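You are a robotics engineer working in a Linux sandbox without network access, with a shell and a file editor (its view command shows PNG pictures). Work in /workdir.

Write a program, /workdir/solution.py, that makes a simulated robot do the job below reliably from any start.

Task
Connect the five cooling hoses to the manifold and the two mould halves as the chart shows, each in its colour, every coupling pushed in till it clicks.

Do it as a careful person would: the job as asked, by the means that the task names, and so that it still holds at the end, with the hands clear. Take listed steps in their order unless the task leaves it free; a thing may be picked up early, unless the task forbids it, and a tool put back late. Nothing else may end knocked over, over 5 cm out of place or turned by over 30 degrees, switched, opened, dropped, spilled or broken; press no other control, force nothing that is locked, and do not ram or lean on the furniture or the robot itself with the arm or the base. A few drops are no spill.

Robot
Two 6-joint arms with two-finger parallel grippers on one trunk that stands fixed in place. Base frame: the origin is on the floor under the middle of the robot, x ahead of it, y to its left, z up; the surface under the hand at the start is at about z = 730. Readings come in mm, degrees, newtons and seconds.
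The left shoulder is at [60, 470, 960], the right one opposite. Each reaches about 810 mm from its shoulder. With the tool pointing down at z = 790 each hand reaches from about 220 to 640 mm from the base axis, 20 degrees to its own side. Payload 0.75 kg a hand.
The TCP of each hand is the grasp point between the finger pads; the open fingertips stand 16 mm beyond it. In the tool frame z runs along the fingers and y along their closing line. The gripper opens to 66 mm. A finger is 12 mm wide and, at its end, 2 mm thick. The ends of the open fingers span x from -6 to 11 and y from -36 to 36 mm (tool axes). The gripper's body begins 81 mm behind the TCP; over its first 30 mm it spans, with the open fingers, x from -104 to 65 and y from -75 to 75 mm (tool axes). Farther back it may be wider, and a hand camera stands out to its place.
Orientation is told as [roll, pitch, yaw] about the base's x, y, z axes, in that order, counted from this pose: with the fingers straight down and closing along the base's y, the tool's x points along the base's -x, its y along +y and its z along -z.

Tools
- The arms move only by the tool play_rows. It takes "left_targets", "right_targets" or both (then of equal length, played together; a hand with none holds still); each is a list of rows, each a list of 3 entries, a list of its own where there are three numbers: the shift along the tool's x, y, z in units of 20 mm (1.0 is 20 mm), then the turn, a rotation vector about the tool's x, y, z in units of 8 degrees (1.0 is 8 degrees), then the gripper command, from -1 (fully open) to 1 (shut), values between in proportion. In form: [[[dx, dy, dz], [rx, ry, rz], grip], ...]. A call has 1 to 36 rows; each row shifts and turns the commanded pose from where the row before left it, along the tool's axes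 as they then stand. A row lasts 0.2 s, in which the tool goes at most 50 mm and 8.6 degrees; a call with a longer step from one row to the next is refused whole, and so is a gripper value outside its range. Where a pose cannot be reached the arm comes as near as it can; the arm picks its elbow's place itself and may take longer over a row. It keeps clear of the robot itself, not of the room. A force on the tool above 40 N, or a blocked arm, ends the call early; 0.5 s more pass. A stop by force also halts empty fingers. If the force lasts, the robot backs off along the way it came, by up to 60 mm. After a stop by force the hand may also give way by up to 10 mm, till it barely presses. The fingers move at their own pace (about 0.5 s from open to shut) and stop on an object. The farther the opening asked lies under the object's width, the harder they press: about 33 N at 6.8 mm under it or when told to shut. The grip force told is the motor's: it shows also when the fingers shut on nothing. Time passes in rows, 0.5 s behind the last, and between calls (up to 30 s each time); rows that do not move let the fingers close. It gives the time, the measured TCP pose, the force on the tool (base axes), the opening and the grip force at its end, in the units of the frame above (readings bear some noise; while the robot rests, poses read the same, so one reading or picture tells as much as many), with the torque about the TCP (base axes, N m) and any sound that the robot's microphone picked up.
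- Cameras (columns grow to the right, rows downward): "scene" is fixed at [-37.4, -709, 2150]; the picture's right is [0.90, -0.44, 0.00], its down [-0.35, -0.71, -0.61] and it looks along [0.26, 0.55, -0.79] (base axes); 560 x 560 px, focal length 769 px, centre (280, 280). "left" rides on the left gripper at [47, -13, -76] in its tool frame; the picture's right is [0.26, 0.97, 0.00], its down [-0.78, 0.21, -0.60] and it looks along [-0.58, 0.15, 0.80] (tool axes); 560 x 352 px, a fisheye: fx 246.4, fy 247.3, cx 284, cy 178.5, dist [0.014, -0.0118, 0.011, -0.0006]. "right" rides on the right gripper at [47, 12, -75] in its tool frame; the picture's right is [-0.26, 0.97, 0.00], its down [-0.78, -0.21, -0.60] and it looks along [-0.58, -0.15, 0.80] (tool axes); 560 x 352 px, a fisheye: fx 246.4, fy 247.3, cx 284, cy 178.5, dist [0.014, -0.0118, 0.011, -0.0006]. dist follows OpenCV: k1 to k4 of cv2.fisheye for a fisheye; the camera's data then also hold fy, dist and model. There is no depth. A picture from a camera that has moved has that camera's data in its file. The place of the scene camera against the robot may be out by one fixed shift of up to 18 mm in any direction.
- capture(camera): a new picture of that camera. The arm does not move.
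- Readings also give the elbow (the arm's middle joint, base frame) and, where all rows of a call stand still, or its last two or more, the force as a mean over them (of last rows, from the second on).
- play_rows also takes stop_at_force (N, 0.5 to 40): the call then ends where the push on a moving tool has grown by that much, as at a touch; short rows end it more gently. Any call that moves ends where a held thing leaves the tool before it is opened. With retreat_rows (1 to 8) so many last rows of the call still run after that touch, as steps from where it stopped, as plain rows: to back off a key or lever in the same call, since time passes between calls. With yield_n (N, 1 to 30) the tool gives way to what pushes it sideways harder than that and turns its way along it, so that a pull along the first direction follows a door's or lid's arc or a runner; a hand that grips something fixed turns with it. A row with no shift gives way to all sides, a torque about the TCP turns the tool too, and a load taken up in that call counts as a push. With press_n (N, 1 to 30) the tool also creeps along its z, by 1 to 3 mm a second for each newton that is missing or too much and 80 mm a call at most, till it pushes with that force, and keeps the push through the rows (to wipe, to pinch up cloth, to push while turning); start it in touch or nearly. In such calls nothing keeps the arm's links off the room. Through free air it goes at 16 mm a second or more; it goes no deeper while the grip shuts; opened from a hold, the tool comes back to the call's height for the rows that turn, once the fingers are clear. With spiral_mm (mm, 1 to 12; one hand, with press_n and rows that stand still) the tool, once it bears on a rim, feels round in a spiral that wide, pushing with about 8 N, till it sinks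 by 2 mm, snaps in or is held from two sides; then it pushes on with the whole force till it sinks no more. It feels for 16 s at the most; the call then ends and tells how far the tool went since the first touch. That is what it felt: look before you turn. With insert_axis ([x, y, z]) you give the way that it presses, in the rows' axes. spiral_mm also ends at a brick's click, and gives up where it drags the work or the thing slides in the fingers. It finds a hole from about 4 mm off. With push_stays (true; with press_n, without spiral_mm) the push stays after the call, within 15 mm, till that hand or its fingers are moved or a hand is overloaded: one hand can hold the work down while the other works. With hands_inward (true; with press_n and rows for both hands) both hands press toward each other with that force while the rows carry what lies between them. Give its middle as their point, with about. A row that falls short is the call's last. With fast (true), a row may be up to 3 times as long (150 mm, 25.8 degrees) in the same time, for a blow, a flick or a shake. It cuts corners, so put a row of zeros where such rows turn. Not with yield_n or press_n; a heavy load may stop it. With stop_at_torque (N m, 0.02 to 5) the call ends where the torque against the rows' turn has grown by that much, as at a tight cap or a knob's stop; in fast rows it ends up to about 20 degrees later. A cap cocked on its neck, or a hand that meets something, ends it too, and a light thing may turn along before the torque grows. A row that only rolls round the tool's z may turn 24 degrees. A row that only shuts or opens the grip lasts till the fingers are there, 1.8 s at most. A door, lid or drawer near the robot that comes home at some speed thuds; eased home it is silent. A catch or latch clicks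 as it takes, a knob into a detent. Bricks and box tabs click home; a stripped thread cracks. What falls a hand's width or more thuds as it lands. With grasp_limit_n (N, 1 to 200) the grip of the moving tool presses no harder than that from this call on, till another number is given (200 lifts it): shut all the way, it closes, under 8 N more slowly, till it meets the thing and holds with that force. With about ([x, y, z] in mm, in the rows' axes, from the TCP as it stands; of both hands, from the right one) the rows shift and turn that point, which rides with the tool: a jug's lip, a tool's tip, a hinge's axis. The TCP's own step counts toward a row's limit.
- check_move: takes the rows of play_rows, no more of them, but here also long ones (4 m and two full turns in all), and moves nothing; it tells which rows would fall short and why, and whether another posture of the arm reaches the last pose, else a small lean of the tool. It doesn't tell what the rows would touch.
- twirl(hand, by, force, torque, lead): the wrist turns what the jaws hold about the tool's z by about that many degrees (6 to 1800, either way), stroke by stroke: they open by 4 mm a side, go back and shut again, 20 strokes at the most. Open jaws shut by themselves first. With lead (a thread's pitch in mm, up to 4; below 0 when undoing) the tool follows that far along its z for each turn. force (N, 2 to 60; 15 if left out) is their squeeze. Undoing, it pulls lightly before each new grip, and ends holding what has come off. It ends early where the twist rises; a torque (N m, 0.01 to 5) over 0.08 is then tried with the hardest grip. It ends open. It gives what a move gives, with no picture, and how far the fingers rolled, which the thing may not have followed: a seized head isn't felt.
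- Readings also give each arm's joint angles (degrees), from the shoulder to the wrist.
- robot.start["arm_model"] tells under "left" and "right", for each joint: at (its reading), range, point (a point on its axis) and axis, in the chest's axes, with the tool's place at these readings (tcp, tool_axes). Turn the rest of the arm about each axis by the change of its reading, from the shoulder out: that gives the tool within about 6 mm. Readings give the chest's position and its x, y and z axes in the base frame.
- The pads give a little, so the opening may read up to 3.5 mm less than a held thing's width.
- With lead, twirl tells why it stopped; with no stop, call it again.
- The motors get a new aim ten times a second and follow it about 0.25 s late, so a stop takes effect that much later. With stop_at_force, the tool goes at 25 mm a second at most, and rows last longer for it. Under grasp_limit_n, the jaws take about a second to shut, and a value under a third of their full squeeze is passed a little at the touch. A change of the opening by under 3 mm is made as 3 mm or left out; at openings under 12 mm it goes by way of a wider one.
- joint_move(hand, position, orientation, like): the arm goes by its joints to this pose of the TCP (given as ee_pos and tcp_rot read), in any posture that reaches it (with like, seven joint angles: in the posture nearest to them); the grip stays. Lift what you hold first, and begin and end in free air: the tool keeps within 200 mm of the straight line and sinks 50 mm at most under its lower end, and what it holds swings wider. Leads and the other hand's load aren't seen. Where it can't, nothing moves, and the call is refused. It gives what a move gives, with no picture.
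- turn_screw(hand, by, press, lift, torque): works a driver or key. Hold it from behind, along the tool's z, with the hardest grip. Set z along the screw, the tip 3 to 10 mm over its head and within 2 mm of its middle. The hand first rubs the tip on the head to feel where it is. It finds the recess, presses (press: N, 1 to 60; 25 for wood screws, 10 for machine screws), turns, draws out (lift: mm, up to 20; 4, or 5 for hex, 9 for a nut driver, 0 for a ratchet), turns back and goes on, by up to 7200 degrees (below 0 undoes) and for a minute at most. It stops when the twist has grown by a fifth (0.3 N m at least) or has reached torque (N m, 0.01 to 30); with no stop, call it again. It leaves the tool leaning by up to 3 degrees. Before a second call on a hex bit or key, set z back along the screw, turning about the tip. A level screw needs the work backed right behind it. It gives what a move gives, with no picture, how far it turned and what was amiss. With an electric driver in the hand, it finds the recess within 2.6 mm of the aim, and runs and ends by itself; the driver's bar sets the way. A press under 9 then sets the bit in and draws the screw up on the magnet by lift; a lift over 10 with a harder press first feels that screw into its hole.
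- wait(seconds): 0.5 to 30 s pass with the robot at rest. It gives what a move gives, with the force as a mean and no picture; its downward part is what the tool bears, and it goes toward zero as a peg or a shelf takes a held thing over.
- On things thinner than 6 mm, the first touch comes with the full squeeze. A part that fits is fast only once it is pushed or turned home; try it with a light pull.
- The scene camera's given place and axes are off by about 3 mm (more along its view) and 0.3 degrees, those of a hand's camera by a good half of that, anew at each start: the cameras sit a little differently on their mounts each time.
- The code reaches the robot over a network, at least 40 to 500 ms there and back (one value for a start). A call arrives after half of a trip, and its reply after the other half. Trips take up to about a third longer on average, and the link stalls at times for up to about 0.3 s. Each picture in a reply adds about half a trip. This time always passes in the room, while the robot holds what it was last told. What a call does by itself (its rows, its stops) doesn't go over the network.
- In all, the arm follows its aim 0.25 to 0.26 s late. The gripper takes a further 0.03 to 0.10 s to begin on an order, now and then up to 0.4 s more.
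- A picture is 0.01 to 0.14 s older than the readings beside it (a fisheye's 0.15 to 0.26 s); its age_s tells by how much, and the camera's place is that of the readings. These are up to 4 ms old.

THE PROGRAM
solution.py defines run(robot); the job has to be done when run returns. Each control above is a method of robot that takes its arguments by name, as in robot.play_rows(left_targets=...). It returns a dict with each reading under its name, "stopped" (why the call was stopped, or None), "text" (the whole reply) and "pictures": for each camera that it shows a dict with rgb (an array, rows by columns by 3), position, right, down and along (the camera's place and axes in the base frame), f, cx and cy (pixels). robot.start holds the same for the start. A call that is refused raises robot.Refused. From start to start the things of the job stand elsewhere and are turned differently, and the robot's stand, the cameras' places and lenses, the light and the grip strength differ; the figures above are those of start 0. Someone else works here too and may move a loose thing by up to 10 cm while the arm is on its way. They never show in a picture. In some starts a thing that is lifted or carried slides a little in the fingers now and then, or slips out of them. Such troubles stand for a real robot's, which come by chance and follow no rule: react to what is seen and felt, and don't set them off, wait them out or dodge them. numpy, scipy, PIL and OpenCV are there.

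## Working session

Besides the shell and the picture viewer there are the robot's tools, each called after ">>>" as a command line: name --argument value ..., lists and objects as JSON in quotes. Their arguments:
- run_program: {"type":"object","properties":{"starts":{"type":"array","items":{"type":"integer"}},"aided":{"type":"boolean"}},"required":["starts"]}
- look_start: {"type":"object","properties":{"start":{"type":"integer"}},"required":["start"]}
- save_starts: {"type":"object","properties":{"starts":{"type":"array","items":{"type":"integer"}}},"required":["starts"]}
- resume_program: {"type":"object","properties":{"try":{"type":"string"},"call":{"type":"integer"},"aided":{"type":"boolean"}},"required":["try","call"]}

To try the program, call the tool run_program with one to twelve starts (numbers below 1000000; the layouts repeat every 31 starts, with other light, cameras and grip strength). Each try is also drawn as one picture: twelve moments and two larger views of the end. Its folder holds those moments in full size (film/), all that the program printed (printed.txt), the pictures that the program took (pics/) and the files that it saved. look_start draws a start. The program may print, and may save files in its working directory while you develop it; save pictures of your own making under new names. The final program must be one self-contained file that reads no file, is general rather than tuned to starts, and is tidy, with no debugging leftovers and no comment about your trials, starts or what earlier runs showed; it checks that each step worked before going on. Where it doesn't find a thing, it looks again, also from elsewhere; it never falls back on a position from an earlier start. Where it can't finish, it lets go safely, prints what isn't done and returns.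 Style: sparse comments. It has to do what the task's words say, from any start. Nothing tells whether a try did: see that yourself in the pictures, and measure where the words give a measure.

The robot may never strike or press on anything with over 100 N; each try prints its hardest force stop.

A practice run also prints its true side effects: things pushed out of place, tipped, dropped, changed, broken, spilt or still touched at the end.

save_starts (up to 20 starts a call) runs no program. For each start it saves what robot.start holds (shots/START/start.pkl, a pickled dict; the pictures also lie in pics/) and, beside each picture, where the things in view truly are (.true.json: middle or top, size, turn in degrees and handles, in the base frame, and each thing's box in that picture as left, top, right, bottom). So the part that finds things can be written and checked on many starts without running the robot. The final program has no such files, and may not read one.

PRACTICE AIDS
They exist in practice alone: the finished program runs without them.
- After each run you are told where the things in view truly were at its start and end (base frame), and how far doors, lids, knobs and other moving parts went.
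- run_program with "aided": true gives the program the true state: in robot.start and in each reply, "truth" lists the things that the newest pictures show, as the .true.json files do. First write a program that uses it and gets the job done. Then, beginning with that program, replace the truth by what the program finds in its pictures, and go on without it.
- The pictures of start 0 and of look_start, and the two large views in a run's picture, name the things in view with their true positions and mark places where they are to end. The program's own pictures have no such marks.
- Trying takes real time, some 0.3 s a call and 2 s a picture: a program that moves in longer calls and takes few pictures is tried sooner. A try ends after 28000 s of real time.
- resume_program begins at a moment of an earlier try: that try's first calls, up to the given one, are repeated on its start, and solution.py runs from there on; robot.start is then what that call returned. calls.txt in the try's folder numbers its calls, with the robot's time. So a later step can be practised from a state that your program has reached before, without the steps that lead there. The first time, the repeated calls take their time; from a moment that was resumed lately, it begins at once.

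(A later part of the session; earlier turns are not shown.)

```bash
cd /workdir && cat src/e_see.py
```

```text
# ---------------------------------------------------------------- couplings

@dataclass(eq=False)
class Coupling:
    colour: str
    centre: np.ndarray
    axis: np.ndarray
    match: float = 1.
    socket: str = None

    def at(self, along):
        return self.centre + np.multiply.outer(along, self.axis)

    def echoes(self, other):
        """Whether this is only another coupling, taken to be at a wrong depth."""
        gap = self.centre - other.centre
        return norm(gap) < 13 or norm(gap) < 32 and gap[2] > 7

    def is_near(self, other, distance, degrees):
        return norm(self.centre - other.centre) < distance and self.axis @ other.axis > np.cos(np.radians(degrees))


def seated_in(socket, colour):
    return Coupling(colour, SOCKETS[socket] - SEATED * AHEAD, AHEAD, socket=socket)


class CouplingFit:
    """Fits the outline of a coupling to the pixels around a guess, in one picture or several."""
    # Tip, sleeve, collar, ferrule and hose: their ends along the axis and their radius.
    PARTS = ((12, 24, 4.1), (-12, 12, 7.8), (-16, -12, 6.4), (-24, -16, 5), (-60, -24, 4))

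    def __init__(self, views, guess, margin=10., blur=1., between_fingers=False):
        self.guess = guess
        own = COLOURS.index(guess.colour)
        rows = [np.zeros((0, 10))]
        for view in views:
            distance = norm(guess.centre - view.p)
            pixel = distance / view.f[0]
            stride = max(1, int(blur / pixel))
            ends = view.project(guess.at([-32 - margin, 26 + margin]))
            low = np.maximum(ends.min(0) - (9 + margin) / pixel, 0).astype(int)
            high = np.maximum(ends.max(0) + (9 + margin) / pixel, 0).astype(int)
            window = np.s_[low[1]:high[1]:stride, low[0]:high[0]:stride]
            rays, maps = view.rays(view.grid[window].reshape(-1, 2)), view.maps[window].reshape(-1, 3)
            seen, plain, free = maps[:, [own, BRASS]], view.plain[window].reshape(-1, 3), view.free[window].ravel()
            if between_fingers:
                free = np.maximum(free, ramp(seen.max(1), .7, 1))
            covered = np.delete(maps * plain, [own, BRASS], 1).max(1)
            weight = free * np.maximum(plain[:, own], seen[:, 1]) * (1 - .9 * covered)
            weight = weight * (view.depth[window].ravel() > distance - 12) * (stride * pixel) ** 2 * min(1, 260 / distance) ** 2
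            s, t, _ = self._polar(view.p, rays, guess.centre, guess.axis)
            keep = (weight > 0) & (t < 9 + margin) & (s > -32 - margin) & (s < 30 + margin)
            rows.append(np.c_[np.tile(view.p, (len(rays), 1)), rays, seen, weight, np.full(len(rays), pixel)][keep])
        rows = np.vstack(rows)
        self.origins, self.rays, self.seen = rows[:, :3], rows[:, 3:6], rows[:, 6:8]
        self.weight, self.blur = rows[:, 8], np.hypot(rows[:, 9], blur)
        self.mix = np.ones((2, 2)) if own == BRASS else np.eye(2)

    @staticmethod
    def _polar(origins, rays, centre, axis):
        """Where rays pass an axis: how far along it, how far off it, and the cosine between them."""
        offset, cosine = origins - centre, rays @ axis
        sine2 = np.maximum(1 - cosine ** 2, .02)
        along = (offset @ axis - cosine * (offset * rays).sum(-1)) / sine2
        return along, np.abs((offset * cross(rays, axis)).sum(-1)) / np.sqrt(sine2), cosine

    def _draw(self, centre, axis, blur):
        s, t, cosine = self._polar(self.origins, self.rays, centre, axis)
        sine = np.sqrt(np.maximum(1 - cosine ** 2, .02))
        covers = []
        for back, front, radius in self.PARTS:
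            inside = np.minimum(s - back, front - s) * sine + np.sqrt(np.maximum(radius ** 2 - t ** 2, 0)) * np.abs(cosine)
            covers.append(ramp(radius - t, -blur, blur) * ramp(inside, -blur, blur))
        covers = np.array(covers)
        clear = 1 - covers + 1e-6
        before = np.where(cosine < 0, np.cumprod(clear, 0), np.cumprod(clear[::-1], 0)[::-1]) / clear
        tip, sleeve, collar, ferrule, hose = covers * before
        return (tip, sleeve, collar + ferrule, hose), s, t

    def _misses(self, centre, axis, blur):
        shown = self._draw(centre, axis, blur)[0]
        drawn = np.c_[shown[1] + shown[3], shown[0] + shown[2]] @ self.mix
        return ((drawn - self.seen) * np.sqrt(self.weight)[:, None]).ravel()

    def solve(self, spread, turn_spread, axes=np.eye(3)):
        """The best fit, held to the guess by spreads along the given axes and in yaw and rise."""
        guess = self.guess
        side = unit(cross(axes[:, 2], guess.axis))
        turns = np.radians([side, cross(guess.axis, side)])
        prior, steps = np.diag(2 / np.r_[spread, turn_spread] ** 2), np.array([.3, .3, .3, 1, 1])

        def placed(x):
            return guess.centre + axes @ x[:3], unit(guess.axis + x[3:] @ turns)

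        x = np.zeros(5)
        for widen in (3, 1.2, 0):
            for _ in range(8):
                misses = self._misses(*placed(x), self.blur + widen)
                J = np.array([self._misses(*placed(x + step), self.blur + widen) - misses for step in np.diag(steps)]).T / steps
                change = np.linalg.solve(J.T @ J + prior, J.T @ misses + prior @ x)
                x = x - np.clip(change, -15 * steps, 15 * steps)
                if np.abs(change / steps).max() < .4 + widen / 2:
                    break
        centre, axis = placed(x)
        return replace(guess, centre=centre, axis=axis, match=self.match(centre, axis))

    def match(self, centre, axis):
        """From 0 to 1: how well the tip, the wide sleeve, the ferrule and the hose are all there."""
        (tip, sleeve, ferrule, hose), s, t = self._draw(centre, axis, self.blur)
        own, brass = self.seen.T
        beyond = (1 - tip - sleeve) * ramp(s, 25, 28) * ramp(t, 5, 3)

        def share(part, there, prior):
            part = part ** 2 * self.weight
            return (part @ there + 6 * prior) / (part.sum() + 6)

        self.shares = [share(tip, brass, .5) / .65, share(sleeve * (t > 4.5), own, .4) / .75, share(ferrule, brass, .4) / .55,
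                       share(hose * (s > -36), own, .6) / .75, share(beyond, 1 - .7 * own, .8) / .95]
        return float(np.prod(np.minimum(self.shares, 1) ** [1, 2, 1, 1, 1]) + .01 * np.sum(self.shares))


# ---------------------------------------------------------------- the hoses on the table

@dataclass(eq=False)
class Hose:
    """A hose's line runs from its first end to its second, which is missing where it is not seen."""
    ends: list
    line: np.ndarray
    sure: bool = True

    @property
    def colour(self):
        return self.ends[0].colour

    def loose_ends(self):
        return [end for end in self.ends if not end.socket]

    def sockets(self):
        return [end.socket for end in self.ends if end.socket]


class Survey:
    """Several pictures fused into a grid that tells how likely each colour is at each place."""
    LOW, STEP, SHAPE = np.array([-312, -730, 4]), np.array([3, 3, 4]), (130, 315, 27)
    STRIDE = 10.

    def __init__(self, views):
        self.views = views
        self.margins = {}
        points = (np.indices(self.SHAPE).reshape(3, -1).T * self.STEP + self.LOW).astype(np.float32)
        total, weight = np.zeros((2, len(points), 3), np.float32)
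        for view in views:
            local = (points - view.p.astype(np.float32)) @ view.R.astype(np.float32)
            pixels, distance = view.pixels(local), norm(local)
            sight = (sample(view.depth, pixels) > distance - 4) * np.minimum(1, 260 / distance) ** 2
            loose = view.maps * view.plain
            known = view.free[..., None] * view.plain * (1 - .8 * np.minimum(loose.sum(2, keepdims=True) - loose, 1))
            total += sample(view.maps * known, pixels) * sight[:, None]
            weight += sample(known, pixels) * sight[:, None]
        self.grid = ((total + .08 * .3) / (weight + .08)).T.reshape(3, *self.SHAPE)
        self.grid[:, block_distance(points).reshape(self.SHAPE) < 0] = 0

    def at(self, channel, points):
        index = (points - self.LOW) / self.STEP
        index[..., 2] = index[..., 2].clip(0, self.SHAPE[2] - 1)
        return ndi.map_coordinates(self.grid[channel], np.moveaxis(index, -1, 0), order=1, cval=.3)

    def couplings(self, colour):
        """Loose couplings of a colour, the best match first."""
        own = COLOURS.index(colour)
        places = np.argwhere(self.grid[own, :, :, 1:7] > .55) * self.STEP + self.LOW + 4 * UP
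        places = places[box_distance(places, *KEEP_OUT[0]) > 0]
        axes = heading(np.arange(0, 180, 15))
        sides = cross(UP, axes)

        def there(channel, s, t):
            return self.at(channel, places[:, None] + s * axes + t * sides)

        wide = np.minimum(there(own, 6, 6) + there(own, -6, 6), there(own, 6, -6) + there(own, -6, -6)) / 2
        ending = 1 - .7 * np.minimum(there(own, 32, 0), there(own, -32, 0))
        scores = wide * ending * np.sqrt((there(BRASS, 17, 0) + .05) * (there(BRASS, -17, 0) + .05))
        best, axes = scores.max(1) * (1 - places[:, 2] / 150), axes[scores.argmax(1)]
        found = []
        self.tried = []
        for _ in range(10 if len(places) else 0):
            n = best.argmax()
            if best[n] < .12:
                break
            fits = [CouplingFit(self.views, Coupling(colour, places[n], way * axes[n]), blur=1.5).solve([8, 8, 8], [20, 12])
                    for way in (1, -1)]
            fit = max(fits, key=lambda fit: fit.match)
            self.tried.append((best[n], places[n], fit, min(f.match for f in fits)))
            best[(norm(places[:, :2] - places[n, :2]) < 12) | (fit.match > .7) & (norm(places[:, :2] - fit.centre[:2]) < 14)] = 0
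            found.append(fit)
        found.sort(key=lambda fit: -fit.match)
        return [fit for n, fit in enumerate(found)
                if fit.match > .25 and fit.centre[2] < 34 and not any(fit.echoes(better) for better in found[:n])]

    def trace(self, start, others):
        """Follows a hose for its length from a coupling. Gives cost and line to each other coupling, and to None."""
        own, count = COLOURS.index(start.colour), round(HOSE_LENGTH[start.colour] / self.STRIDE)
        turns = np.array(list(product((0, -5, 5, -12, 12, -23, 23), (0, -8, 8, -20, 20))), float)
        bending = (turns ** 2).sum(1) / 350
        places = start.at(-HALF_COUPLING)[None]
        angles, costs = np.array([[yaw_of(-start.axis), rise_of(-start.axis)]]), np.zeros(1)
        lines = places[:, None]
        best = {}
        for step in range(1, count + 3):
            parent = np.repeat(np.arange(len(places)), len(turns))
            angles = (angles[:, None] + turns).reshape(-1, 2)
            ahead = places[parent] + self.STRIDE * heading(*angles.T)
            ahead[:, 2] = np.maximum(ahead[:, 2], HOSE_RADIUS)
            moves = ahead - places[parent]
            angles[:, 1] = rise_of(moves)
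            there = (self.at(own, ahead) + self.at(own, ahead - moves / 2)) / 2
            costs = (costs[:, None] + bending).ravel() - 1.5 * np.log(.03 + .97 * there) + np.minimum(ahead[:, 2], 40) / 300
            order = np.argsort(costs)[:6000]
            cells = np.round(np.c_[ahead[order] / [2.5, 2.5, 4], angles[order] / [10, 16]]).astype(np.int64)
            keep = order[np.sort(np.unique(cells @ (1000 ** np.arange(5)), return_index=True)[1])[:500]]
            places, angles, costs = ahead[keep], angles[keep], costs[keep]
            lines = np.concatenate([lines[parent[keep]], places[:, None]], 1)
            if step == count:
                best[None] = costs[0], lines[0]
            for other in others if step >= count - 2 else ():
                gap = other.at(-HALF_COUPLING) - places
                along = gap @ other.axis
                astray = norm(gap - along[:, None] * other.axis)
                excess = (step - count) * self.STRIDE + along
                total = (costs * count / step + (astray / 3) ** 2 + (along / 8) ** 2 + (excess / 7) ** 2
                         + 15 * (1 - heading(*angles.T) @ other.axis))
                if total.min() < best.get(other, [np.inf])[0]:
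                    best[other] = total.min(), lines[total.argmin()]
        return best

    def hoses(self, colour, plugged, earlier):
        """The hoses of a colour: the pairing of couplings that their lines and the earlier hoses bear out best."""
        hoses, ends, count = [], [], 0
        for _, *sockets in (link for link in CHART if link[0] == colour):
            seated = [seated_in(socket, colour) for socket in sockets if socket in plugged]
            if len(seated) == 2:
                hoses.append(Hose(seated, self.trace(seated[0], seated[1:])[seated[1]][1]))
            else:
                ends, count = ends + seated, count + 1
        if not count:
            return hoses
        ends += self.couplings(colour)[:2 * count + 1 - len(ends)]
        traces = {end: self.trace(end, [other for other in ends if other is not end]) for end in ends}
        before = [end for hose in earlier for end in hose.loose_ends() if end.colour == colour]
        unmoved = {end for end in ends if any(end.is_near(old, 10, 20) for old in before)}
        costs = {Hose([end], traces[end][None][1]): traces[end][None][0] + 8 for end in ends}
        for a, b in combinations(ends, 2):
            if not b.socket:
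                there, back = traces[a][b], traces[b][a]
                hose = Hose([a, b], there[1] if there[0] < back[0] else back[1][::-1])
                costs[hose] = min(there[0], back[0]) - 6 * ({a, b} <= unmoved)
        options = []
        for choice in (choice for n in range(count + 1) for choice in combinations(costs, n)):
            used = [end for hose in choice for end in hose.ends]
            if len(set(used)) == len(used):
                unused = sum(500 if end.socket else 30 * end.match for end in ends if end not in used)
                options.append((sum(map(costs.get, choice)) + unused + 30 * (count - len(choice)), choice))
        options.sort(key=lambda option: option[0])
        self.margins[colour] = [round(o[0]) for o in options[:3]]
        for hose in options[0][1]:
            hose.sure = all(hose in choice for cost, choice in options if cost < options[0][0] + 5)
        return hoses + list(options[0][1])
```

```bash
cd /workdir && cat src/f_plan.py
```

```text
# ---------------------------------------------------------------- planning grasps

def box_points(low, high, spacing=16):
    return np.array(list(product(*[np.linspace(a, b, int((b - a) / spacing) + 2) for a, b in zip(low, high)])))


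FINE_FINGER = np.array([np.interp(np.arange(-FINGER_TIP, 78, 6), -FINGER[:, 0], column) for column in FINGER.T]).T
HAND_BODY = np.vstack([box_points((-24, -75, -79), (24, 75, -78)), box_points((-33, -75, -101), (33, 75, -100)),
                       box_points((42, -30, -95), (66, 30, -65)), box_points((-104, -35, -91), (-60, 35, -90))])


def hand_points(opening):
    return np.vstack([finger_points(opening, FINE_FINGER)[:, :, [0, 1, 4, 5, 8, 9]].reshape(-1, 3), HAND_BODY])


def room_clearance(arm, pose, points):
    """How far the hand's points keep from all that is fixed, less a margin that grows toward the wrist."""
    p, R = tool_frame(pose)
    places = points @ R.T + p
    distances = [block_distance(places), box_distance(arm.calibration.to_base(places, R)[0], *ROBOT_STAND)]
    distances += [box_distance(places, *box) for box in KEEP_OUT]
    return (np.min(distances, 0) - .05 * norm(points - HELD_POINT)).min()


def feasible(arm, poses, opening):
    """Whether the hand can follow the poses without a limit, a wrist flip or a knock."""
    if min(map(arm.spare_reach, poses)) < 10:
        return False
    q = arm.joints(poses[0])
    path = np.array([q] + arm.path(poses[1:], poses[0], q))
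    if not all(map(arm.chain.within_limits, path)) or np.abs(np.diff(path, axis=0)).max() > np.radians(30):
        return False
    points = hand_points(opening)
    return all(arm.spare_reach(pose) > 10 and room_clearance(arm, pose, points) > 1
               for a, b in zip(poses, poses[1:]) for pose in np.linspace(a, b, 4))


def backed_off(pose, distance):
    return moved(pose, -distance * tool_frame(pose)[1][:, 2])


def at_height(pose, height):
    return np.r_[pose[:2], height, pose[3:]]


def hose_balls(hoses, held=None, around=None):
    """Middles and radii of balls that fill the hoses, but for the stretch of one that is to be grasped."""
    balls = [np.zeros((0, 4))]
    for hose in hoses:
        line = ndi.zoom(hose.line, (3, 1), order=1)
        own = [np.c_[line, np.full(len(line), HOSE_RADIUS)]]
        own += [np.c_[end.at(np.arange(-20, 21, 5)), [5, 5, 7, 8, 8, 8, 7, 4, 4]] for end in hose.ends]
        own = np.vstack(own)
        balls.append(own[norm(own[:, :3] - around) > 40] if hose is held else own)
    return np.vstack(balls)


def ball_clearance(pose, opening, balls):
    """How far the balls keep from the space that the finger ends sweep."""
    p, R = tool_frame(pose)
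    x, y, z = ((balls[:, :3] - p) @ R).T
    outside = np.c_[np.abs(x) - 6 - .3 * np.clip(FINGER_TIP - z, 0, 40), np.abs(y) - opening / 2 - 2, z - FINGER_TIP]
    return np.min(norm(np.maximum(outside, 0)) + np.minimum(outside.max(1), 0) - balls[:, 3], initial=30)


@dataclass(eq=False)
class Grasp:
    """A way to take a coupling or, with no coupling given, a stretch of hose."""
    arm: Arm
    colour: str
    middle: np.ndarray
    axis: np.ndarray
    pitch: float
    roll: float
    opening: float
    coupling: Coupling = None
    cost: float = 0.
    turns: int = 0

    @property
    def radius(self):
        return SLEEVE_RADIUS if self.coupling else HOSE_RADIUS

    def pose(self):
        """The pose in which the shut fingers just reach what the thing lies on."""
        pose = np.r_[self.middle, yaw_of(self.axis) + 360 * self.turns, self.pitch + rise_of(self.axis), self.roll]
        p, R = tool_frame(pose)
        lowest = (finger_points(2 * self.radius, FINGER[:1]) @ R[2] + p[2]).min()
        floor = self.middle[2] - (SLEEVE_RADIUS if self.coupling else HOSE_RADIUS + 4)
        return backed_off(pose, ((floor if floor > 5 else 0) - lowest) / -R[2, 2])

    def way_in(self):
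        pose = self.pose()
        return [at_height(backed_off(pose, 55), TRAVEL_HEIGHT), backed_off(pose, 55), pose]

    def way_out(self):
        pose = self.pose()
        lifted = backed_off(pose, 30)
        return [lifted, np.r_[min(lifted[0], -85), lifted[1], max(CARRY_HEIGHT, lifted[2]), pose[3], self.pitch, 0]]

    def moved_to(self, coupling):
        way = np.sign(self.axis @ self.coupling.axis)
        grasp = replace(self, middle=coupling.at((self.middle - self.coupling.centre) @ self.coupling.axis),
                        axis=way * coupling.axis, coupling=coupling)
        return grasp.turned_near(self.pose()[3])

    def turned_near(self, yaw):
        return replace(self, turns=round((yaw - yaw_of(self.axis)) / 360))


def rated_grasps(arms, colour, middle, axis, coupling, balls, pitches, rolls, failures):
    """Grasps at one place that keep clear of the room and the other hoses, each with a cost."""
    balls = balls[norm(balls[:, :3] - middle) < 80]
    for pitch, roll in product(pitches, rolls) if arms else ():
        grasp = Grasp(arms[0], colour, middle, axis, pitch, roll, 0, coupling)
        pose, rated = grasp.pose(), []
        for play in (7, 4.5, 2.5):
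            opening = 2 * (grasp.radius + play)
            hoses = ball_clearance(pose, opening, balls)
            room = room_clearance(arms[0], pose, hand_points(opening)) if hoses > -2 else 0
            if room > 1:
                rated.append((8 / play + 6 * ramp(hoses, 5, -2) ** 2 + 4 * ramp(room, 7, 1) ** 2, opening))
        for arm in arms if rated else ():
            cost, opening = min(rated)
            cost += (roll / 11) ** 2 + 3 * ramp(arm.spare_reach(pose), 70, 10)
            cost += sum(2 + 2 * (old.arm is arm) + (old.roll == roll) for old in failures if norm(old.middle - middle) < 20)
            if arm.spare_reach(pose) > 10:
                yield replace(grasp, arm=arm, opening=opening, cost=cost)


def plugging_pose(arm, socket, pitch):
    """The pose at a socket, rolled about its axis to spare the arm's reach and keep the wrist bent, and its cost."""
    def strain(pose):
        bend = np.degrees(abs(arm.joints(moved(pose, -30 * AHEAD))[4]))
        return 8 * ramp(arm.spare_reach(pose), 120, 10) ** 2 + 3 * ramp(bend, 20, 0) + (pose[5] / 25) ** 2
    pose = min((np.r_[SOCKETS[socket] - 17 * AHEAD, 0, pitch, roll] for roll in range(-32, 33, 8)), key=strain)
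    return pose, strain(pose)


def way_to_socket(grasp, socket):
    """Poses from the grasp to the socket. The hand turns early, so that the hose bows away from the mould."""
    lifted, high = grasp.way_out()
    seated = plugging_pose(grasp.arm, socket, grasp.pitch)[0]
    front = at_height(moved(seated, -55 * AHEAD), CARRY_HEIGHT)
    midway = high + (front - high) * [.4, .4, .4, .65, .4, .4]
    return [lifted, high, midway, front, seated]


def plan_plugging(arms, hoses, hose, end, socket, failures):
    """The best grasp with which a coupling can be carried into a socket, or None."""
    balls = hose_balls(hoses, hose, end.centre)
    first = hose.ends[0].socket
    usual_yaw = 70 * np.sign(SOCKETS[socket][1] - SOCKETS[first][1]) if first else 0
    pitches, rolls, grasps = (20, 26, 33), (0, 7, -7, 14, -14, 20, -20), []
    strains = {(arm, pitch): plugging_pose(arm, socket, pitch) for arm in arms for pitch in pitches}
    able = [arm for arm in arms if arm.spare_reach(strains[arm, pitches[-1]][0]) > 15]
    for along in (-4, -8, 0):
        for grasp in rated_grasps(able, end.colour, end.at(along), end.axis, end, balls, pitches, rolls, failures):
            grasp.cost += abs(along + 4) / 3 + (grasp.pitch - 20) / 5 + strains[grasp.arm, grasp.pitch][1]
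            if grasp.cost < 18:
                grasps.append(grasp.turned_near(usual_yaw))
    for grasp in sorted(grasps, key=lambda grasp: grasp.cost)[:40]:
        if feasible(grasp.arm, grasp.way_in() + way_to_socket(grasp, socket), 16):
            return grasp
    return None


def finished_loop(colour, sockets):
    """Roughly where a hose runs once both its ends are plugged, seen from above."""
    a, b = (SOCKETS[socket][:2] - [SEATED + HALF_COUPLING, 0] for socket in sockets)
    depth, bulge = .52 * HOSE_LENGTH[colour], unit(a - b) * (230 - norm(a - b)) / 3
    t = np.linspace(0, 1, 50)[:, None]
    return a * (1 - t) ** 2 * (1 + 2 * t) + b * t ** 2 * (3 - 2 * t) + 3 * t * (1 - t) * ((1 - 2 * t) * bulge - [depth, 0])


class Shift:
    """Plans how to lay an end of a hose where it lies clear and can be plugged from."""

    def __init__(self, arms, hoses, hose, which, socket, failures):
        self.arms, self.hoses, self.hose, self.socket, self.failures = arms, hoses, hose, socket, failures
        self.line = hose.line[::-1] if which else hose.line
        self.end = hose.ends[which] if which < len(hose.ends) else None
        self.tethered = bool(hose.sockets())

    def grasps(self, survey):
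        """Grasps on the coupling or on the hose behind it, each with the way and the distance to the coupling."""
        line, colour = self.line, self.hose.colour
        seen = survey.at(COLOURS.index(colour), line.copy()) > .6
        places = [(self.end.at(-4), self.end.axis, 4, self.end)] if self.end else []
        places += [(line[n], unit(line[n - 2] - line[n + 2]), HALF_COUPLING + n * Survey.STRIDE, None)
                   for n in range(2, len(line) - 8, 2) if seen[n - 1:n + 2].all()][:9]
        options = []
        for (middle, toward, ahead, coupling), way in product(places, (1, -1)):
            balls = hose_balls(self.hoses, self.hose, middle)
            grasps = list(rated_grasps(self.arms, colour, middle, way * toward, coupling, balls, (0, 20), (0, 13, -13, 26, -26), self.failures))
            for grasp in sorted(grasps, key=lambda grasp: grasp.cost)[:4]:
                options.append((grasp.cost + ahead / 25, grasp.turned_near(0), toward, ahead))
        return [option[1:] for option in sorted(options, key=lambda option: option[0])]

    def places(self, grasp, toward, ahead, drawn):
        """Where the grasped point may go and by how much it turns, the best first."""
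        options = np.mgrid[-240:-50:15, -640:140:15, -120:121:15].reshape(3, -1).T.astype(float)
        points, turns = options[:, :2], options[:, 2]
        axes = heading(yaw_of(toward) + turns)[:, :2]
        centres = points + ahead * axes
        now, far = grasp.middle[:2], self.line[-1, :2]
        chords, length = norm(far - points), HOSE_LENGTH[self.hose.colour] + HALF_COUPLING - ahead
        pushed = np.maximum(norm(far - now) - chords, 0)
        bend_now, bends = wrap(yaw_of(toward) - yaw_of(now - far)), wrap(yaw_of(axes) - yaw_of(points - far))
        others = cKDTree(hose_balls([hose for hose in self.hoses if hose is not self.hose])[:, :2])
        room = np.min([others.query(centres + along * axes)[0] for along in (-20, 0, 20)], 0)
        forward = np.maximum(((points - drawn[:2]) * axes).sum(1), 0)
        costs = (norm(points - drawn[:2]) / 50 + np.abs(turns) / 40 + (pushed / 60) ** 2 + forward * ahead / 3000
                 + np.abs(centres[:, 1] - SOCKETS[self.socket][1]) / 300
                 + ((bends - bends.clip(*sorted((0, bend_now)))) / 25) ** 2
                 + 9 * ramp(room, 30 + ahead / 8, 6) ** 2 + 2 * ramp(others.query(points)[0], 22, 6))
        for place in [now + ahead * toward[:2]] + [old.middle[:2] for old in self.failures]:
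            costs += 5 * ramp(norm(centres - place), 45, 20)
        if self.tethered:
            costs += 10 * np.maximum(chords - max(length - 25, norm(far - now)), 0)
        else:
            slid = far + pushed[:, None] * unit(far - self.line[-4, :2])
            costs += np.maximum(box_distance(slid, *TABLE_TOP) - max(box_distance(far, *TABLE_TOP), 0), 0) / 4
        costs += np.maximum(box_distance(centres, *LAY_DOWN), 0)
        return options[np.argsort(costs)[:min(250, np.sum(costs < 25))]]

    def can_plug(self, end):
        def can(arm, turn):
            grasp = Grasp(arm, end.colour, end.centre, heading(yaw_of(end.axis) + turn), 26, 0, 16, end).turned_near(0)
            return arm.spare_reach(grasp.pose()) > 30 and feasible(arm, grasp.way_in() + way_to_socket(grasp, self.socket), 16)
        return any(can(arm, -15) and can(arm, 15) for arm in self.arms)

    def way_back(self, grasp, toward, ahead):
        """Poses that lift the end and draw it back along its hose, out from where it lies."""
        lifted, high = grasp.way_out()
        drawn = moved(high, -heading(yaw_of(toward)) * np.clip(ahead - 30, 0, 130 if self.line[:, 0].max() > 0 else 40))
        drawn[:2] = drawn[:2].clip(np.add(TABLE_TOP[0], 15), np.subtract(TABLE_TOP[1], (70, 15)))
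        return [lifted, drawn]

    def plan(self, survey):
        """A grasp and the poses to follow with it, or None."""
        grasps = (option for option in self.grasps(survey) if feasible(option[0].arm, option[0].way_in(), option[0].opening))
        second_best = None
        for grasp, toward, ahead in islice(grasps, 6):
            lifted, drawn = self.way_back(grasp, toward, ahead)
            for place in self.places(grasp, toward, ahead, drawn):
                axis = heading(yaw_of(toward) + place[2])
                useful = self.can_plug(Coupling(grasp.colour, np.r_[place[:2], SLEEVE_RADIUS] + ahead * axis, axis))
                over = np.r_[place[:2], drawn[2], drawn[3] + place[2], drawn[4:]]
                way = [lifted, drawn, over, at_height(over, 30)]
                if (useful or not second_best) and feasible(grasp.arm, grasp.way_in() + way, 16):
                    second_best = grasp, way
                    if useful:
                        return grasp, way
        return second_best
```

```bash
cd /workdir && cat src/g_act.py src/h_job.py src/y_log.py src/z_run.py src/z_h.py
```

```text
# ---------------------------------------------------------------- handling the hoses

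def sighted(view, grasp):
    """The grasp, moved to where a close picture shows the thing."""
    if grasp.coupling:
        guess = grasp.coupling
        if guess.centre[2] < 14 and abs(rise_of(guess.axis)) < 8:
            guess = replace(guess, centre=np.r_[guess.centre[:2], SLEEVE_RADIUS], axis=heading(yaw_of(guess.axis)))
        seen = CouplingFit([view], guess).solve([5, 5, 2], [8, 3])
        pr('hover', seen.centre, seen.centre - grasp.coupling.centre, '%.0f %.0f m %.2f' % (yaw_of(seen.axis), rise_of(seen.axis), seen.match), truth_near(seen.centre))
        if seen.match > .4 and seen.is_near(grasp.coupling, 14, 20):
            return grasp.moved_to(seen)
    else:
        offsets = np.outer(np.arange(-14, 14.1, .5), unit(cross(UP, grasp.axis)))
        strips = grasp.middle + offsets[:, None] + np.outer(np.arange(-12, 13, 3), grasp.axis)
        shown = sample(view.maps, view.project(strips))[..., COLOURS.index(grasp.colour)].mean(1)
        shown = ndi.gaussian_filter1d(shown, 5, mode='constant')
        best = np.argmax(shown - norm(offsets) / 60)
        pr('hover hose', offsets[best], '%.2f' % shown[best])
        if shown[best] > .45:
            return replace(grasp, middle=grasp.middle + offsets[best])
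    raise Setback('it is not where it was')


def pick(rig, grasp):
    """Looks at the thing from close by, lowers the fingers round it and shuts them. Gives the grasp as made."""
    arm, other = grasp.arm, rig.other(grasp.arm)
    above, hover, _ = grasp.way_in()
    arm.grip = 1 - grasp.opening / 33
    rig.swing({arm: above, other: PARKED[other.side]})
    rig.move(arm, hover, rest=2)
    for _ in range(2):
        grasp = sighted(rig.look(arm), grasp)
        rig.move(arm, backed_off(grasp.pose(), 24), rest=2)
    pose = grasp.pose()
    rig.settle(arm, backed_off(pose, 22))
    for distance, allowed in ((6, 4.5), (-2.5, 7 + abs(grasp.roll) / 8)):
        goal = backed_off(pose, distance)
        rig.move(arm, goal, free=False, pace=5)
        pr('down', (arm.pose() - goal), arm.force)
        if arm.pose()[2] > goal[2] + allowed:
            raise Setback('the fingers came down on something')
    rig.jaws(arm, 0 if grasp.coupling else 3)
    pr('shut', arm.opening, arm.pose() - pose, arm.force)
    if not -3.6 < arm.opening - 2 * grasp.radius < 1:
        raise Setback('the fingers did not shut on it')
    arm.laden = True
    return grasp


def lower(rig, arm):
    """Lowers a hand by steps, till the fingers are on the table or on what lies there."""
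    pose = arm.pose()
    for height in (22, 15, 9):
        rig.move(arm, at_height(pose, height), free=False, pace=8)
        if arm.pose()[2] > height + 4:
            return


def let_go(rig, arm):
    """Opens the fingers and draws the hand up out of the hoses."""
    rig.jaws(arm, max(25, arm.opening))
    arm.laden = False
    clear = backed_off(arm.pose(), 45)
    rig.move(arm, clear, at_height(clear, max(clear[2], TRAVEL_HEIGHT)), pace=14)


class Plugging:
    """Brings the coupling in a hand into a socket by sight and pushes it home."""
    NUDGES = ((0, 0), (0, 0), (0, 2.5), (0, -2.5), (2.5, 0), (-2.5, 0), (0, 4.5), (0, -4.5))

    def __init__(self, rig, grasp, socket):
        self.rig, self.arm, self.socket = rig, grasp.arm, socket
        self.way = way_to_socket(grasp, socket)
        p, R = tool_frame(grasp.pose())
        self.held = self.taken = replace(grasp.coupling, centre=(grasp.coupling.centre - p) @ R, axis=grasp.coupling.axis @ R)
        self.tip_error = np.zeros(3)

    def tip(self):
        p, R = tool_frame(self.arm.pose())
        return p + R @ (self.held.at(HALF_COUPLING) + self.tip_error) - SOCKETS[self.socket]

    def pose_for(self, *tip):
        """The hand's pose with the coupling along the socket's axis and its tip so far from the mouth."""
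        R = tool_frame(self.way[-1])[1]
        R = rot(cross(R @ self.held.axis, AHEAD)) @ R
        return pose_of(SOCKETS[self.socket] + tip - R @ (self.held.at(HALF_COUPLING) + self.tip_error), R)

    def look(self):
        """Sees how the coupling sits in the fingers. Tells whether the socket was seen too."""
        if self.arm.opening < 11:
            raise Setback('the coupling slipped out')
        view = self.rig.look(self.arm)
        p, R = view.tool
        guess = replace(self.taken, centre=p + R @ self.taken.centre, axis=R @ self.taken.axis)
        seen = CouplingFit([view], guess, blur=.6, between_fingers=True).solve([2, 1.5, .25], [1, .3], R)
        self.held = replace(seen, centre=(seen.centre - p) @ R, axis=seen.axis @ R)
        pr('held', self.held.centre, 'from', self.taken.centre, 'ang', np.degrees(np.arcsin(self.held.axis[1:])), 'm %.2f' % seen.match, view.sockets, 'now', self.tip(), truth_near(seen.centre))
        if seen.match < .2:
            raise Setback('the coupling is not seen in the fingers')
        return self.socket in view.sockets

    def line_up(self):
        for n, tip in enumerate(((-24, 0, -4), (-16, 0, -7), (-24, 0, -9), (-30, 5, -2), (-20, -5, -8))):
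            self.rig.move(self.arm, self.pose_for(*tip), rest=2)
            if self.look() and n:
                break
        else:
            raise Setback('the socket is not seen')
        if room_clearance(self.arm, self.pose_for(4, 0, 0), hand_points(15)) < 0:
            raise Setback('the coupling sits too deep in the fingers')

    def press(self, pose, forces):
        """Pushes harder by steps, till the coupling clicks."""
        for force in forces:
            if self.rig.clicked or self.arm.force[0] < -34:
                return
            self.rig.move(self.arm, np.r_[self.arm.pose()[0] + 1, pose[1:]], free=False, force=force * AHEAD)
            pr('push', force, self.tip(), self.arm.force)

    def enter(self, across):
        """Tells whether the tip found the socket's mouth."""
        rig, arm = self.rig, self.arm
        rig.move(arm, self.pose_for(-8, *across))
        for depth in (-6, -4.5, -3.5):
            rig.move(arm, self.pose_for(depth, *across))
            pr('near', self.tip())
            if depth > -6 and norm(self.tip()[1:] - across) < .7:
                break
        pose = self.pose_for(3, *across)
        rig.move(arm, pose, free=False, pace=2)
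        pr('touch', self.tip(), arm.force)
        self.press(pose, (4, 9, 14))
        entered = self.tip()[0] >= 4 or rig.clicked
        if entered:
            self.press(pose, (19, 23, 26))
        return entered

    def press_on_ferrule(self):
        """Takes the coupling behind its sleeve, where it cannot slide, and pushes harder. Tells whether it was home before."""
        rig, arm = self.rig, self.arm
        rig.move(arm, arm.pose(), free=False)
        rig.jaws(arm, 23)
        arm.laden = False
        guess = Coupling(self.held.colour, SOCKETS[self.socket] - 20 * AHEAD, AHEAD)
        seen = CouplingFit([rig.look(arm, self.socket)], guess, blur=.6, between_fingers=True).solve([4, 1, .3], [2, 1])
        pr('in socket', seen.centre - SOCKETS[self.socket], 'm %.2f' % seen.match, truth_near(seen.centre))
        if seen.match < .2:
            raise Setback('the coupling fell out of the socket')
        pose = np.r_[seen.at(-21), self.pose_for(0, 0, 0)[3:]]
        rig.move(arm, pose, pace=6)
        rig.settle(arm, pose)
        rig.jaws(arm, 0)
        pr('ferrule', arm.opening, arm.pose() - pose)
        arm.laden = True
        self.press(np.r_[0, SOCKETS[self.socket][1:], pose[3:]], (8, 16, 22, 26, 30, 33))
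        return seen.centre[0] > -SEATED - 2.5

    def bears_pull(self):
        rig, arm = self.rig, self.arm
        rig.move(arm, arm.pose(), free=False)
        pose = arm.pose()
        rig.move(arm, moved(pose, -AHEAD), free=False, force=-7 * AHEAD)
        pr('pull', arm.pose() - pose, arm.force)
        holds = arm.pose()[0] > pose[0] - 3.5
        rig.move(arm, arm.pose(), free=False)
        return holds

    def find_mouth(self):
        for across in self.NUDGES:
            self.line_up()
            if self.enter(across):
                return
            # The tip met the face, which tells how far from the camera it truly is.
            sight = unit(self.held.at(HALF_COUPLING) - self.arm.camera)
            self.tip_error -= sight * np.clip(self.tip()[0] - 1, -4, 4) / (tool_frame(self.arm.pose())[1] @ sight)[0]
            self.rig.move(self.arm, self.pose_for(-10, 0, 0), pace=4)
        raise Setback('the coupling does not go in')

    def run(self):
        rig = self.rig
        rig.move(self.arm, *self.way[:-1], pace=12)
        rig.clicked, home = False, []
        try:
            self.find_mouth()
            while not rig.clicked and len(home) < 3:
                home.append(self.press_on_ferrule())
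        except Setback:
            if not rig.clicked:
                raise
        if not (rig.clicked or all(home[1:])) or not self.bears_pull():
            raise Setback('the coupling does not latch')
        rig.plugged.add(self.socket)
        self.arm.laden = False


# ---------------------------------------------------------------- the job

class Job:
    ROUNDS = 45

    def __init__(self, robot):
        self.rig = Rig(robot)
        self.plugged = self.rig.plugged
        self.hoses, self.failures = [], []
        self.survey = None
        self.vain_rounds = 0

    def find_mould(self):
        """Looks for the manifold's rings from several places, then shows the sockets to both hands."""
        rig = self.rig
        left, right = rig.arms
        for x, y, pitch in ((350, 220, 5), (300, 100, 5), (400, 320, 5), (280, 200, 25), (420, 120, 20), (300, 380, 20), (400, 20, 10)):
            rig.swing({left: np.array([x, y, 210, 0, pitch, 0.]), right: np.array([330, -300, 210, 0, 5, 0.])})
            rig.look(left)
            if rig.calibration.found:
                self.tour(SURVEY_STOPS[::-1])
                return

    def tour(self, stops):
        views = []
        for arm in self.rig.arms:
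            arm.grip = -1.
        for stop in stops:
            self.rig.swing(dict(zip(self.rig.arms, stop)))
            views += [self.rig.look(arm) for arm in self.rig.arms]
        return views

    def look_round(self):
        """Surveys the table, from other places after rounds that brought nothing."""
        aside = (0, 0, 35, -35)[self.vain_rounds % 4]
        self.survey = Survey(self.tour(SURVEY_STOPS + aside * np.array([0, 1, 0, -.25, 0, 0])))
        self.hoses = [hose for colour in COLOURS for hose in self.survey.hoses(colour, self.plugged, self.hoses)]
        show(self)

    def sockets_for(self, hose):
        """The sockets for a hose's first and second end."""
        links = [sockets for colour, *sockets in CHART if colour == hose.colour]
        if hose.sockets():
            return next(link for a, b in links for link in ([a, b], [b, a]) if link[0] == hose.ends[0].socket)
        links = [sockets for sockets in links if not self.plugged & set(sockets)]
        mates = [other for other in self.hoses if other.colour == hose.colour and other is not hose and not other.sockets()]
        sockets = links[-any(other.line[:, 1].mean() > hose.line[:, 1].mean() for other in mates)]
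        return sockets if hose.line[0, 1] > hose.line[-1, 1] else sockets[::-1]

    def try_plugging(self, hoses):
        """Plugs the end that is easiest to take, draws its hose out and leaves the fewest ends covered."""
        options = []
        for hose in hoses:
            sockets = self.sockets_for(hose)
            if hose.sockets() and not hose.sure:
                continue
            grasps = {n: plan_plugging(self.rig.arms, self.hoses, hose, end, sockets[n], self.failures)
                      for n, end in enumerate(hose.ends) if not end.socket}
            loop = finished_loop(hose.colour, sockets)
            covered = sum(ramp(norm(loop - end.centre[:2]).min(), 40, 20) for other in self.hoses if other is not hose for end in other.loose_ends())
            cost = 2.5 * covered + 3 * (None in grasps.values()) + 3 * (not hose.sure) + 6 * (len(hose.ends) < 2) - hose.line[:, 0].mean() / 40
            spans = [norm(hose.line[n - 1] - SOCKETS[sockets[n]]) for n in (0, 1)]
            pr('  option', hose.colour, [(sockets[n], g and (g.arm.side, round(float(g.cost), 1))) for n, g in grasps.items()], 'covers %.1f cost %.1f' % (covered, cost), np.array(spans))
            options += [(cost + grasp.cost + (max(spans) - spans[n]) / 25, grasp, sockets[n]) for n, grasp in grasps.items() if grasp]
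        if options:
            _, grasp, socket = min(options, key=lambda option: option[0])
            pr('PLUG', grasp.colour, socket, grasp.arm.side, grasp.pose(), grasp.opening, tag('plug' + socket))
            self.failures.append(grasp)
            Plugging(self.rig, pick(self.rig, grasp), socket).run()
            self.failures.pop()
            self.vain_rounds = 0
        return bool(options)

    def try_shifting(self, hoses):
        """Lays an end that is hidden, hemmed in or out of reach at a better place."""
        for hose in hoses:
            which = 1 if hose.sockets() or len(hose.ends) < 2 else int(hose.line[-1, 0] > hose.line[0, 0]) ^ self.vain_rounds // 3 % 2
            plan = Shift(self.rig.arms, self.hoses, hose, which, self.sockets_for(hose)[which], self.failures).plan(self.survey)
            if plan:
                grasp, way = plan
                pr('SHIFT', hose.colour, which, grasp.arm.side, grasp.coupling is not None, grasp.pose(), grasp.opening, 'by', way[1], 'to', way[-1], tag('shift'))
                self.failures.append(grasp)
                pick(self.rig, grasp)
                self.rig.move(grasp.arm, *way, pace=10)
                lower(self.rig, grasp.arm)
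                grasp.arm.laden = False
                return True
        return False

    def step(self):
        """Finishes a hose that is begun and frees those caught behind the sockets' face, before it begins another."""
        self.vain_rounds += 1
        unfinished = [hose for hose in self.hoses if len(hose.sockets()) < 2]
        begun = [hose for hose in unfinished if hose.sockets()]
        urgent = begun + [hose for hose in unfinished if hose.line[:, 0].max() > 5] if self.vain_rounds % 5 else []
        return self.try_plugging(begun) or self.try_shifting(urgent) or self.try_plugging(unfinished) or self.try_shifting(unfinished)

    def clear_hands(self):
        """Lays down what a hand still holds, and lifts both hands clear."""
        for arm in self.rig.arms:
            if arm.laden:
                with suppress(Setback):
                    pose = arm.pose()
                    back = np.r_[min(pose[0], -110), pose[1:4], 20, 0]
                    self.rig.move(arm, moved(pose, (back[0] - pose[0]) / 3 * AHEAD), back, at_height(back, 30), pace=8, free=False)
                    lower(self.rig, arm)
            for _ in range(3):
                if arm.laden or arm.pose()[2] < TRAVEL_HEIGHT - 25:
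                    with suppress(Setback):
                        let_go(self.rig, arm)

    def work(self):
        for _ in range(self.ROUNDS):
            try:
                if not self.rig.calibration.found:
                    self.find_mould()
                    continue
                tag('survey')
                self.look_round()
                if len(self.plugged) == len(SOCKETS):
                    return
                self.step()
            except Setback as setback:
                print('Setback:', setback)
                pr('SETBACK', setback)
            self.clear_hands()
# ---- development only
import pickle, sys, time, traceback, copy
np.set_printoptions(linewidth=200, suppress=True, precision=1)
LOG = []; OUT = []; STATE = {}; RESUME = None
def pr(*a):
    if not OUT: OUT.append(open('out.txt', 'w'))
    print(STATE.get('n', 0), *a, file=OUT[0], flush=True)
class Spy:
    def __init__(s, robot):
        s.r = robot; s.start = RESUME['start'] if RESUME else robot.start; s.Refused = robot.Refused
        STATE['n'] = RESUME['base'] if RESUME else 0
        LOG.append(('start', {}, s.start, dict(base=STATE['n'], cal=RESUME and RESUME['cal'])))
    def __getattr__(s, name):
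        def f(**k):
            o = getattr(s.r, name)(**k); STATE['n'] += 1
            job = STATE['job']; rig = job.rig
            if 'truth' in o and name == 'capture': STATE['truth'] = o['truth']
            o2 = dict(o); o2.pop('text', None)
            if name == 'capture':
                o2['pictures'] = {c: {**d, 'rgb': cv2.imencode('.png', d['rgb'])[1]} for c, d in o['pictures'].items()}
            elif o['stopped'] or o.get('heard'): pr('   **', o['stopped'], o.get('heard'))
            STATE['reply'] = o if name != 'capture' else STATE.get('reply')
            LOG.append((name, k if name == 'capture' else {n: len(v) if isinstance(v, list) else v for n, v in k.items()}, o2,
                        dict(tag=STATE.get('tag'), cal=copy.deepcopy({n: v for n, v in vars(rig.calibration).items() if n != 'chains'}), job=dict(plugged=copy.copy(job.plugged), vain_rounds=job.vain_rounds),
                             arms={a.side: dict(lean=a.lean, goal=a.goal, aim=a.aim, sag=a.sag, grip=a.grip, laden=a.laden, camera=a.camera) for a in rig.arms})))
            if STATE['n'] % 100 == 0: save()
            return o
        return f
def save(): pickle.dump(LOG, open('log.pkl', 'wb'))
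def begin(robot):
    job = STATE['job'] = Job(Spy(robot))
    if RESUME:
        vars(job.rig.calibration).update(copy.deepcopy(RESUME['cal'])); vars(job).update(RESUME['job'] or {}); job.rig.plugged = job.plugged
        for a in job.rig.arms: vars(a).update(RESUME['arms'][a.side])
    return job
def truth_near(p):
    cal = STATE['job'].rig.calibration
    T = [((np.array(t['centre']) - cal.x[:3]) @ rot(UP * cal.x[3]), t['tilt'], t['centre']) for t in STATE.get('truth') or [] if t['name'].endswith('coupling')]
    if T:
        t = min(T, key=lambda t: norm(t[0] - p)); return 'TRUE %s tilt %s' % (t[0] - p, t[1])
    return ''
def tag(name):
    STATE['k'] = STATE.get('k', 0) + (name == 'survey'); STATE['tag'] = '%s_%d' % (name, STATE['k'])
    return 'cpu %.0f' % time.process_time()
def show(job):
    sv = job.survey
    pr('survey', STATE['k'], sv.margins, 'cpu %.0f' % time.process_time())
    for h in job.hoses:
        if len(h.sockets()) < 2: pr('  ', h.colour, h.sure, *['%s %.0f m%.2f' % (e.socket or e.centre, yaw_of(e.axis), e.match) for e in h.ends], h.line[-1] if len(h.ends) < 2 else '')
    out = []
    for c, *ss in CHART:
        for s in ss:
            if s in job.plugged:
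                f = CouplingFit(sv.views, seated_in(s, c), blur=1.5).solve([3, 3, 3], [2, 2]); out.append('%s %s %.2f' % (s, f.centre - SOCKETS[s], f.match))
    if out: pr('   seated', *out)
    g = np.moveaxis(sv.grid[..., :2].max(-1), 0, -1); k = 3
    im = np.clip(g @ np.array([[0, 0, 255], [255, 60, 0], [0, 255, 255]], np.float32), 0, 255).astype(np.uint8)
    im = cv2.resize(im[::-1, ::-1], None, fx=k, fy=k)
    px = lambda p: np.int32((np.array(sv.SHAPE[:2]) - .5 - (p[..., :2] - sv.LOW[:2]) / 3) * k)[..., ::-1]
    for h in job.hoses:
        cv2.polylines(im, [px(h.line)], False, dict(red=(180, 180, 255), blue=(255, 220, 150), yellow=(255, 255, 255))[h.colour], 2 if len(h.sockets()) == 2 else 1)
        for a in h.ends: cv2.arrowedLine(im, tuple(px(a.at(-24))), tuple(px(a.at(24))), (255, 0, 255), 2)
    cv2.imwrite('top%02d.png' % STATE['k'], im)
def run(robot):
    job = begin(robot)
    try:
        job.work()
        pr('END', sorted(job.plugged))
    except Exception: pr(traceback.format_exc())
    finally: save()
def mkplug(rig, arm, socket, colour, centre, pitch=20):
    P = Plugging.__new__(Plugging); P.rig, P.arm, P.socket = rig, arm, socket
    P.way = [plugging_pose(arm, socket, pitch)[0]]
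    P.held = P.taken = Coupling(colour, np.array(centre, float), np.array([-np.cos(np.radians(pitch)), 0, np.sin(np.radians(pitch))]))
    P.tip_error = np.zeros(3)
    return P
def tru(P):
    o = P.rig.robot.capture(camera=P.arm.side)
    cs = [t for t in o['truth'] if t['name'] == P.held.colour + ' hose coupling']
    c = max(cs, key=lambda t: t['centre'][0] + 3 * t['centre'][2])
    h = min((np.array(p) for t in o['truth'] if t['name'] == P.held.colour + ' hose' for p in t['corners']), key=lambda p: norm(p - c['centre']))
    return 'TRUE %s tilt %s rear %s' % (np.array(c['centre']), c['tilt'], h - c['centre'])
```

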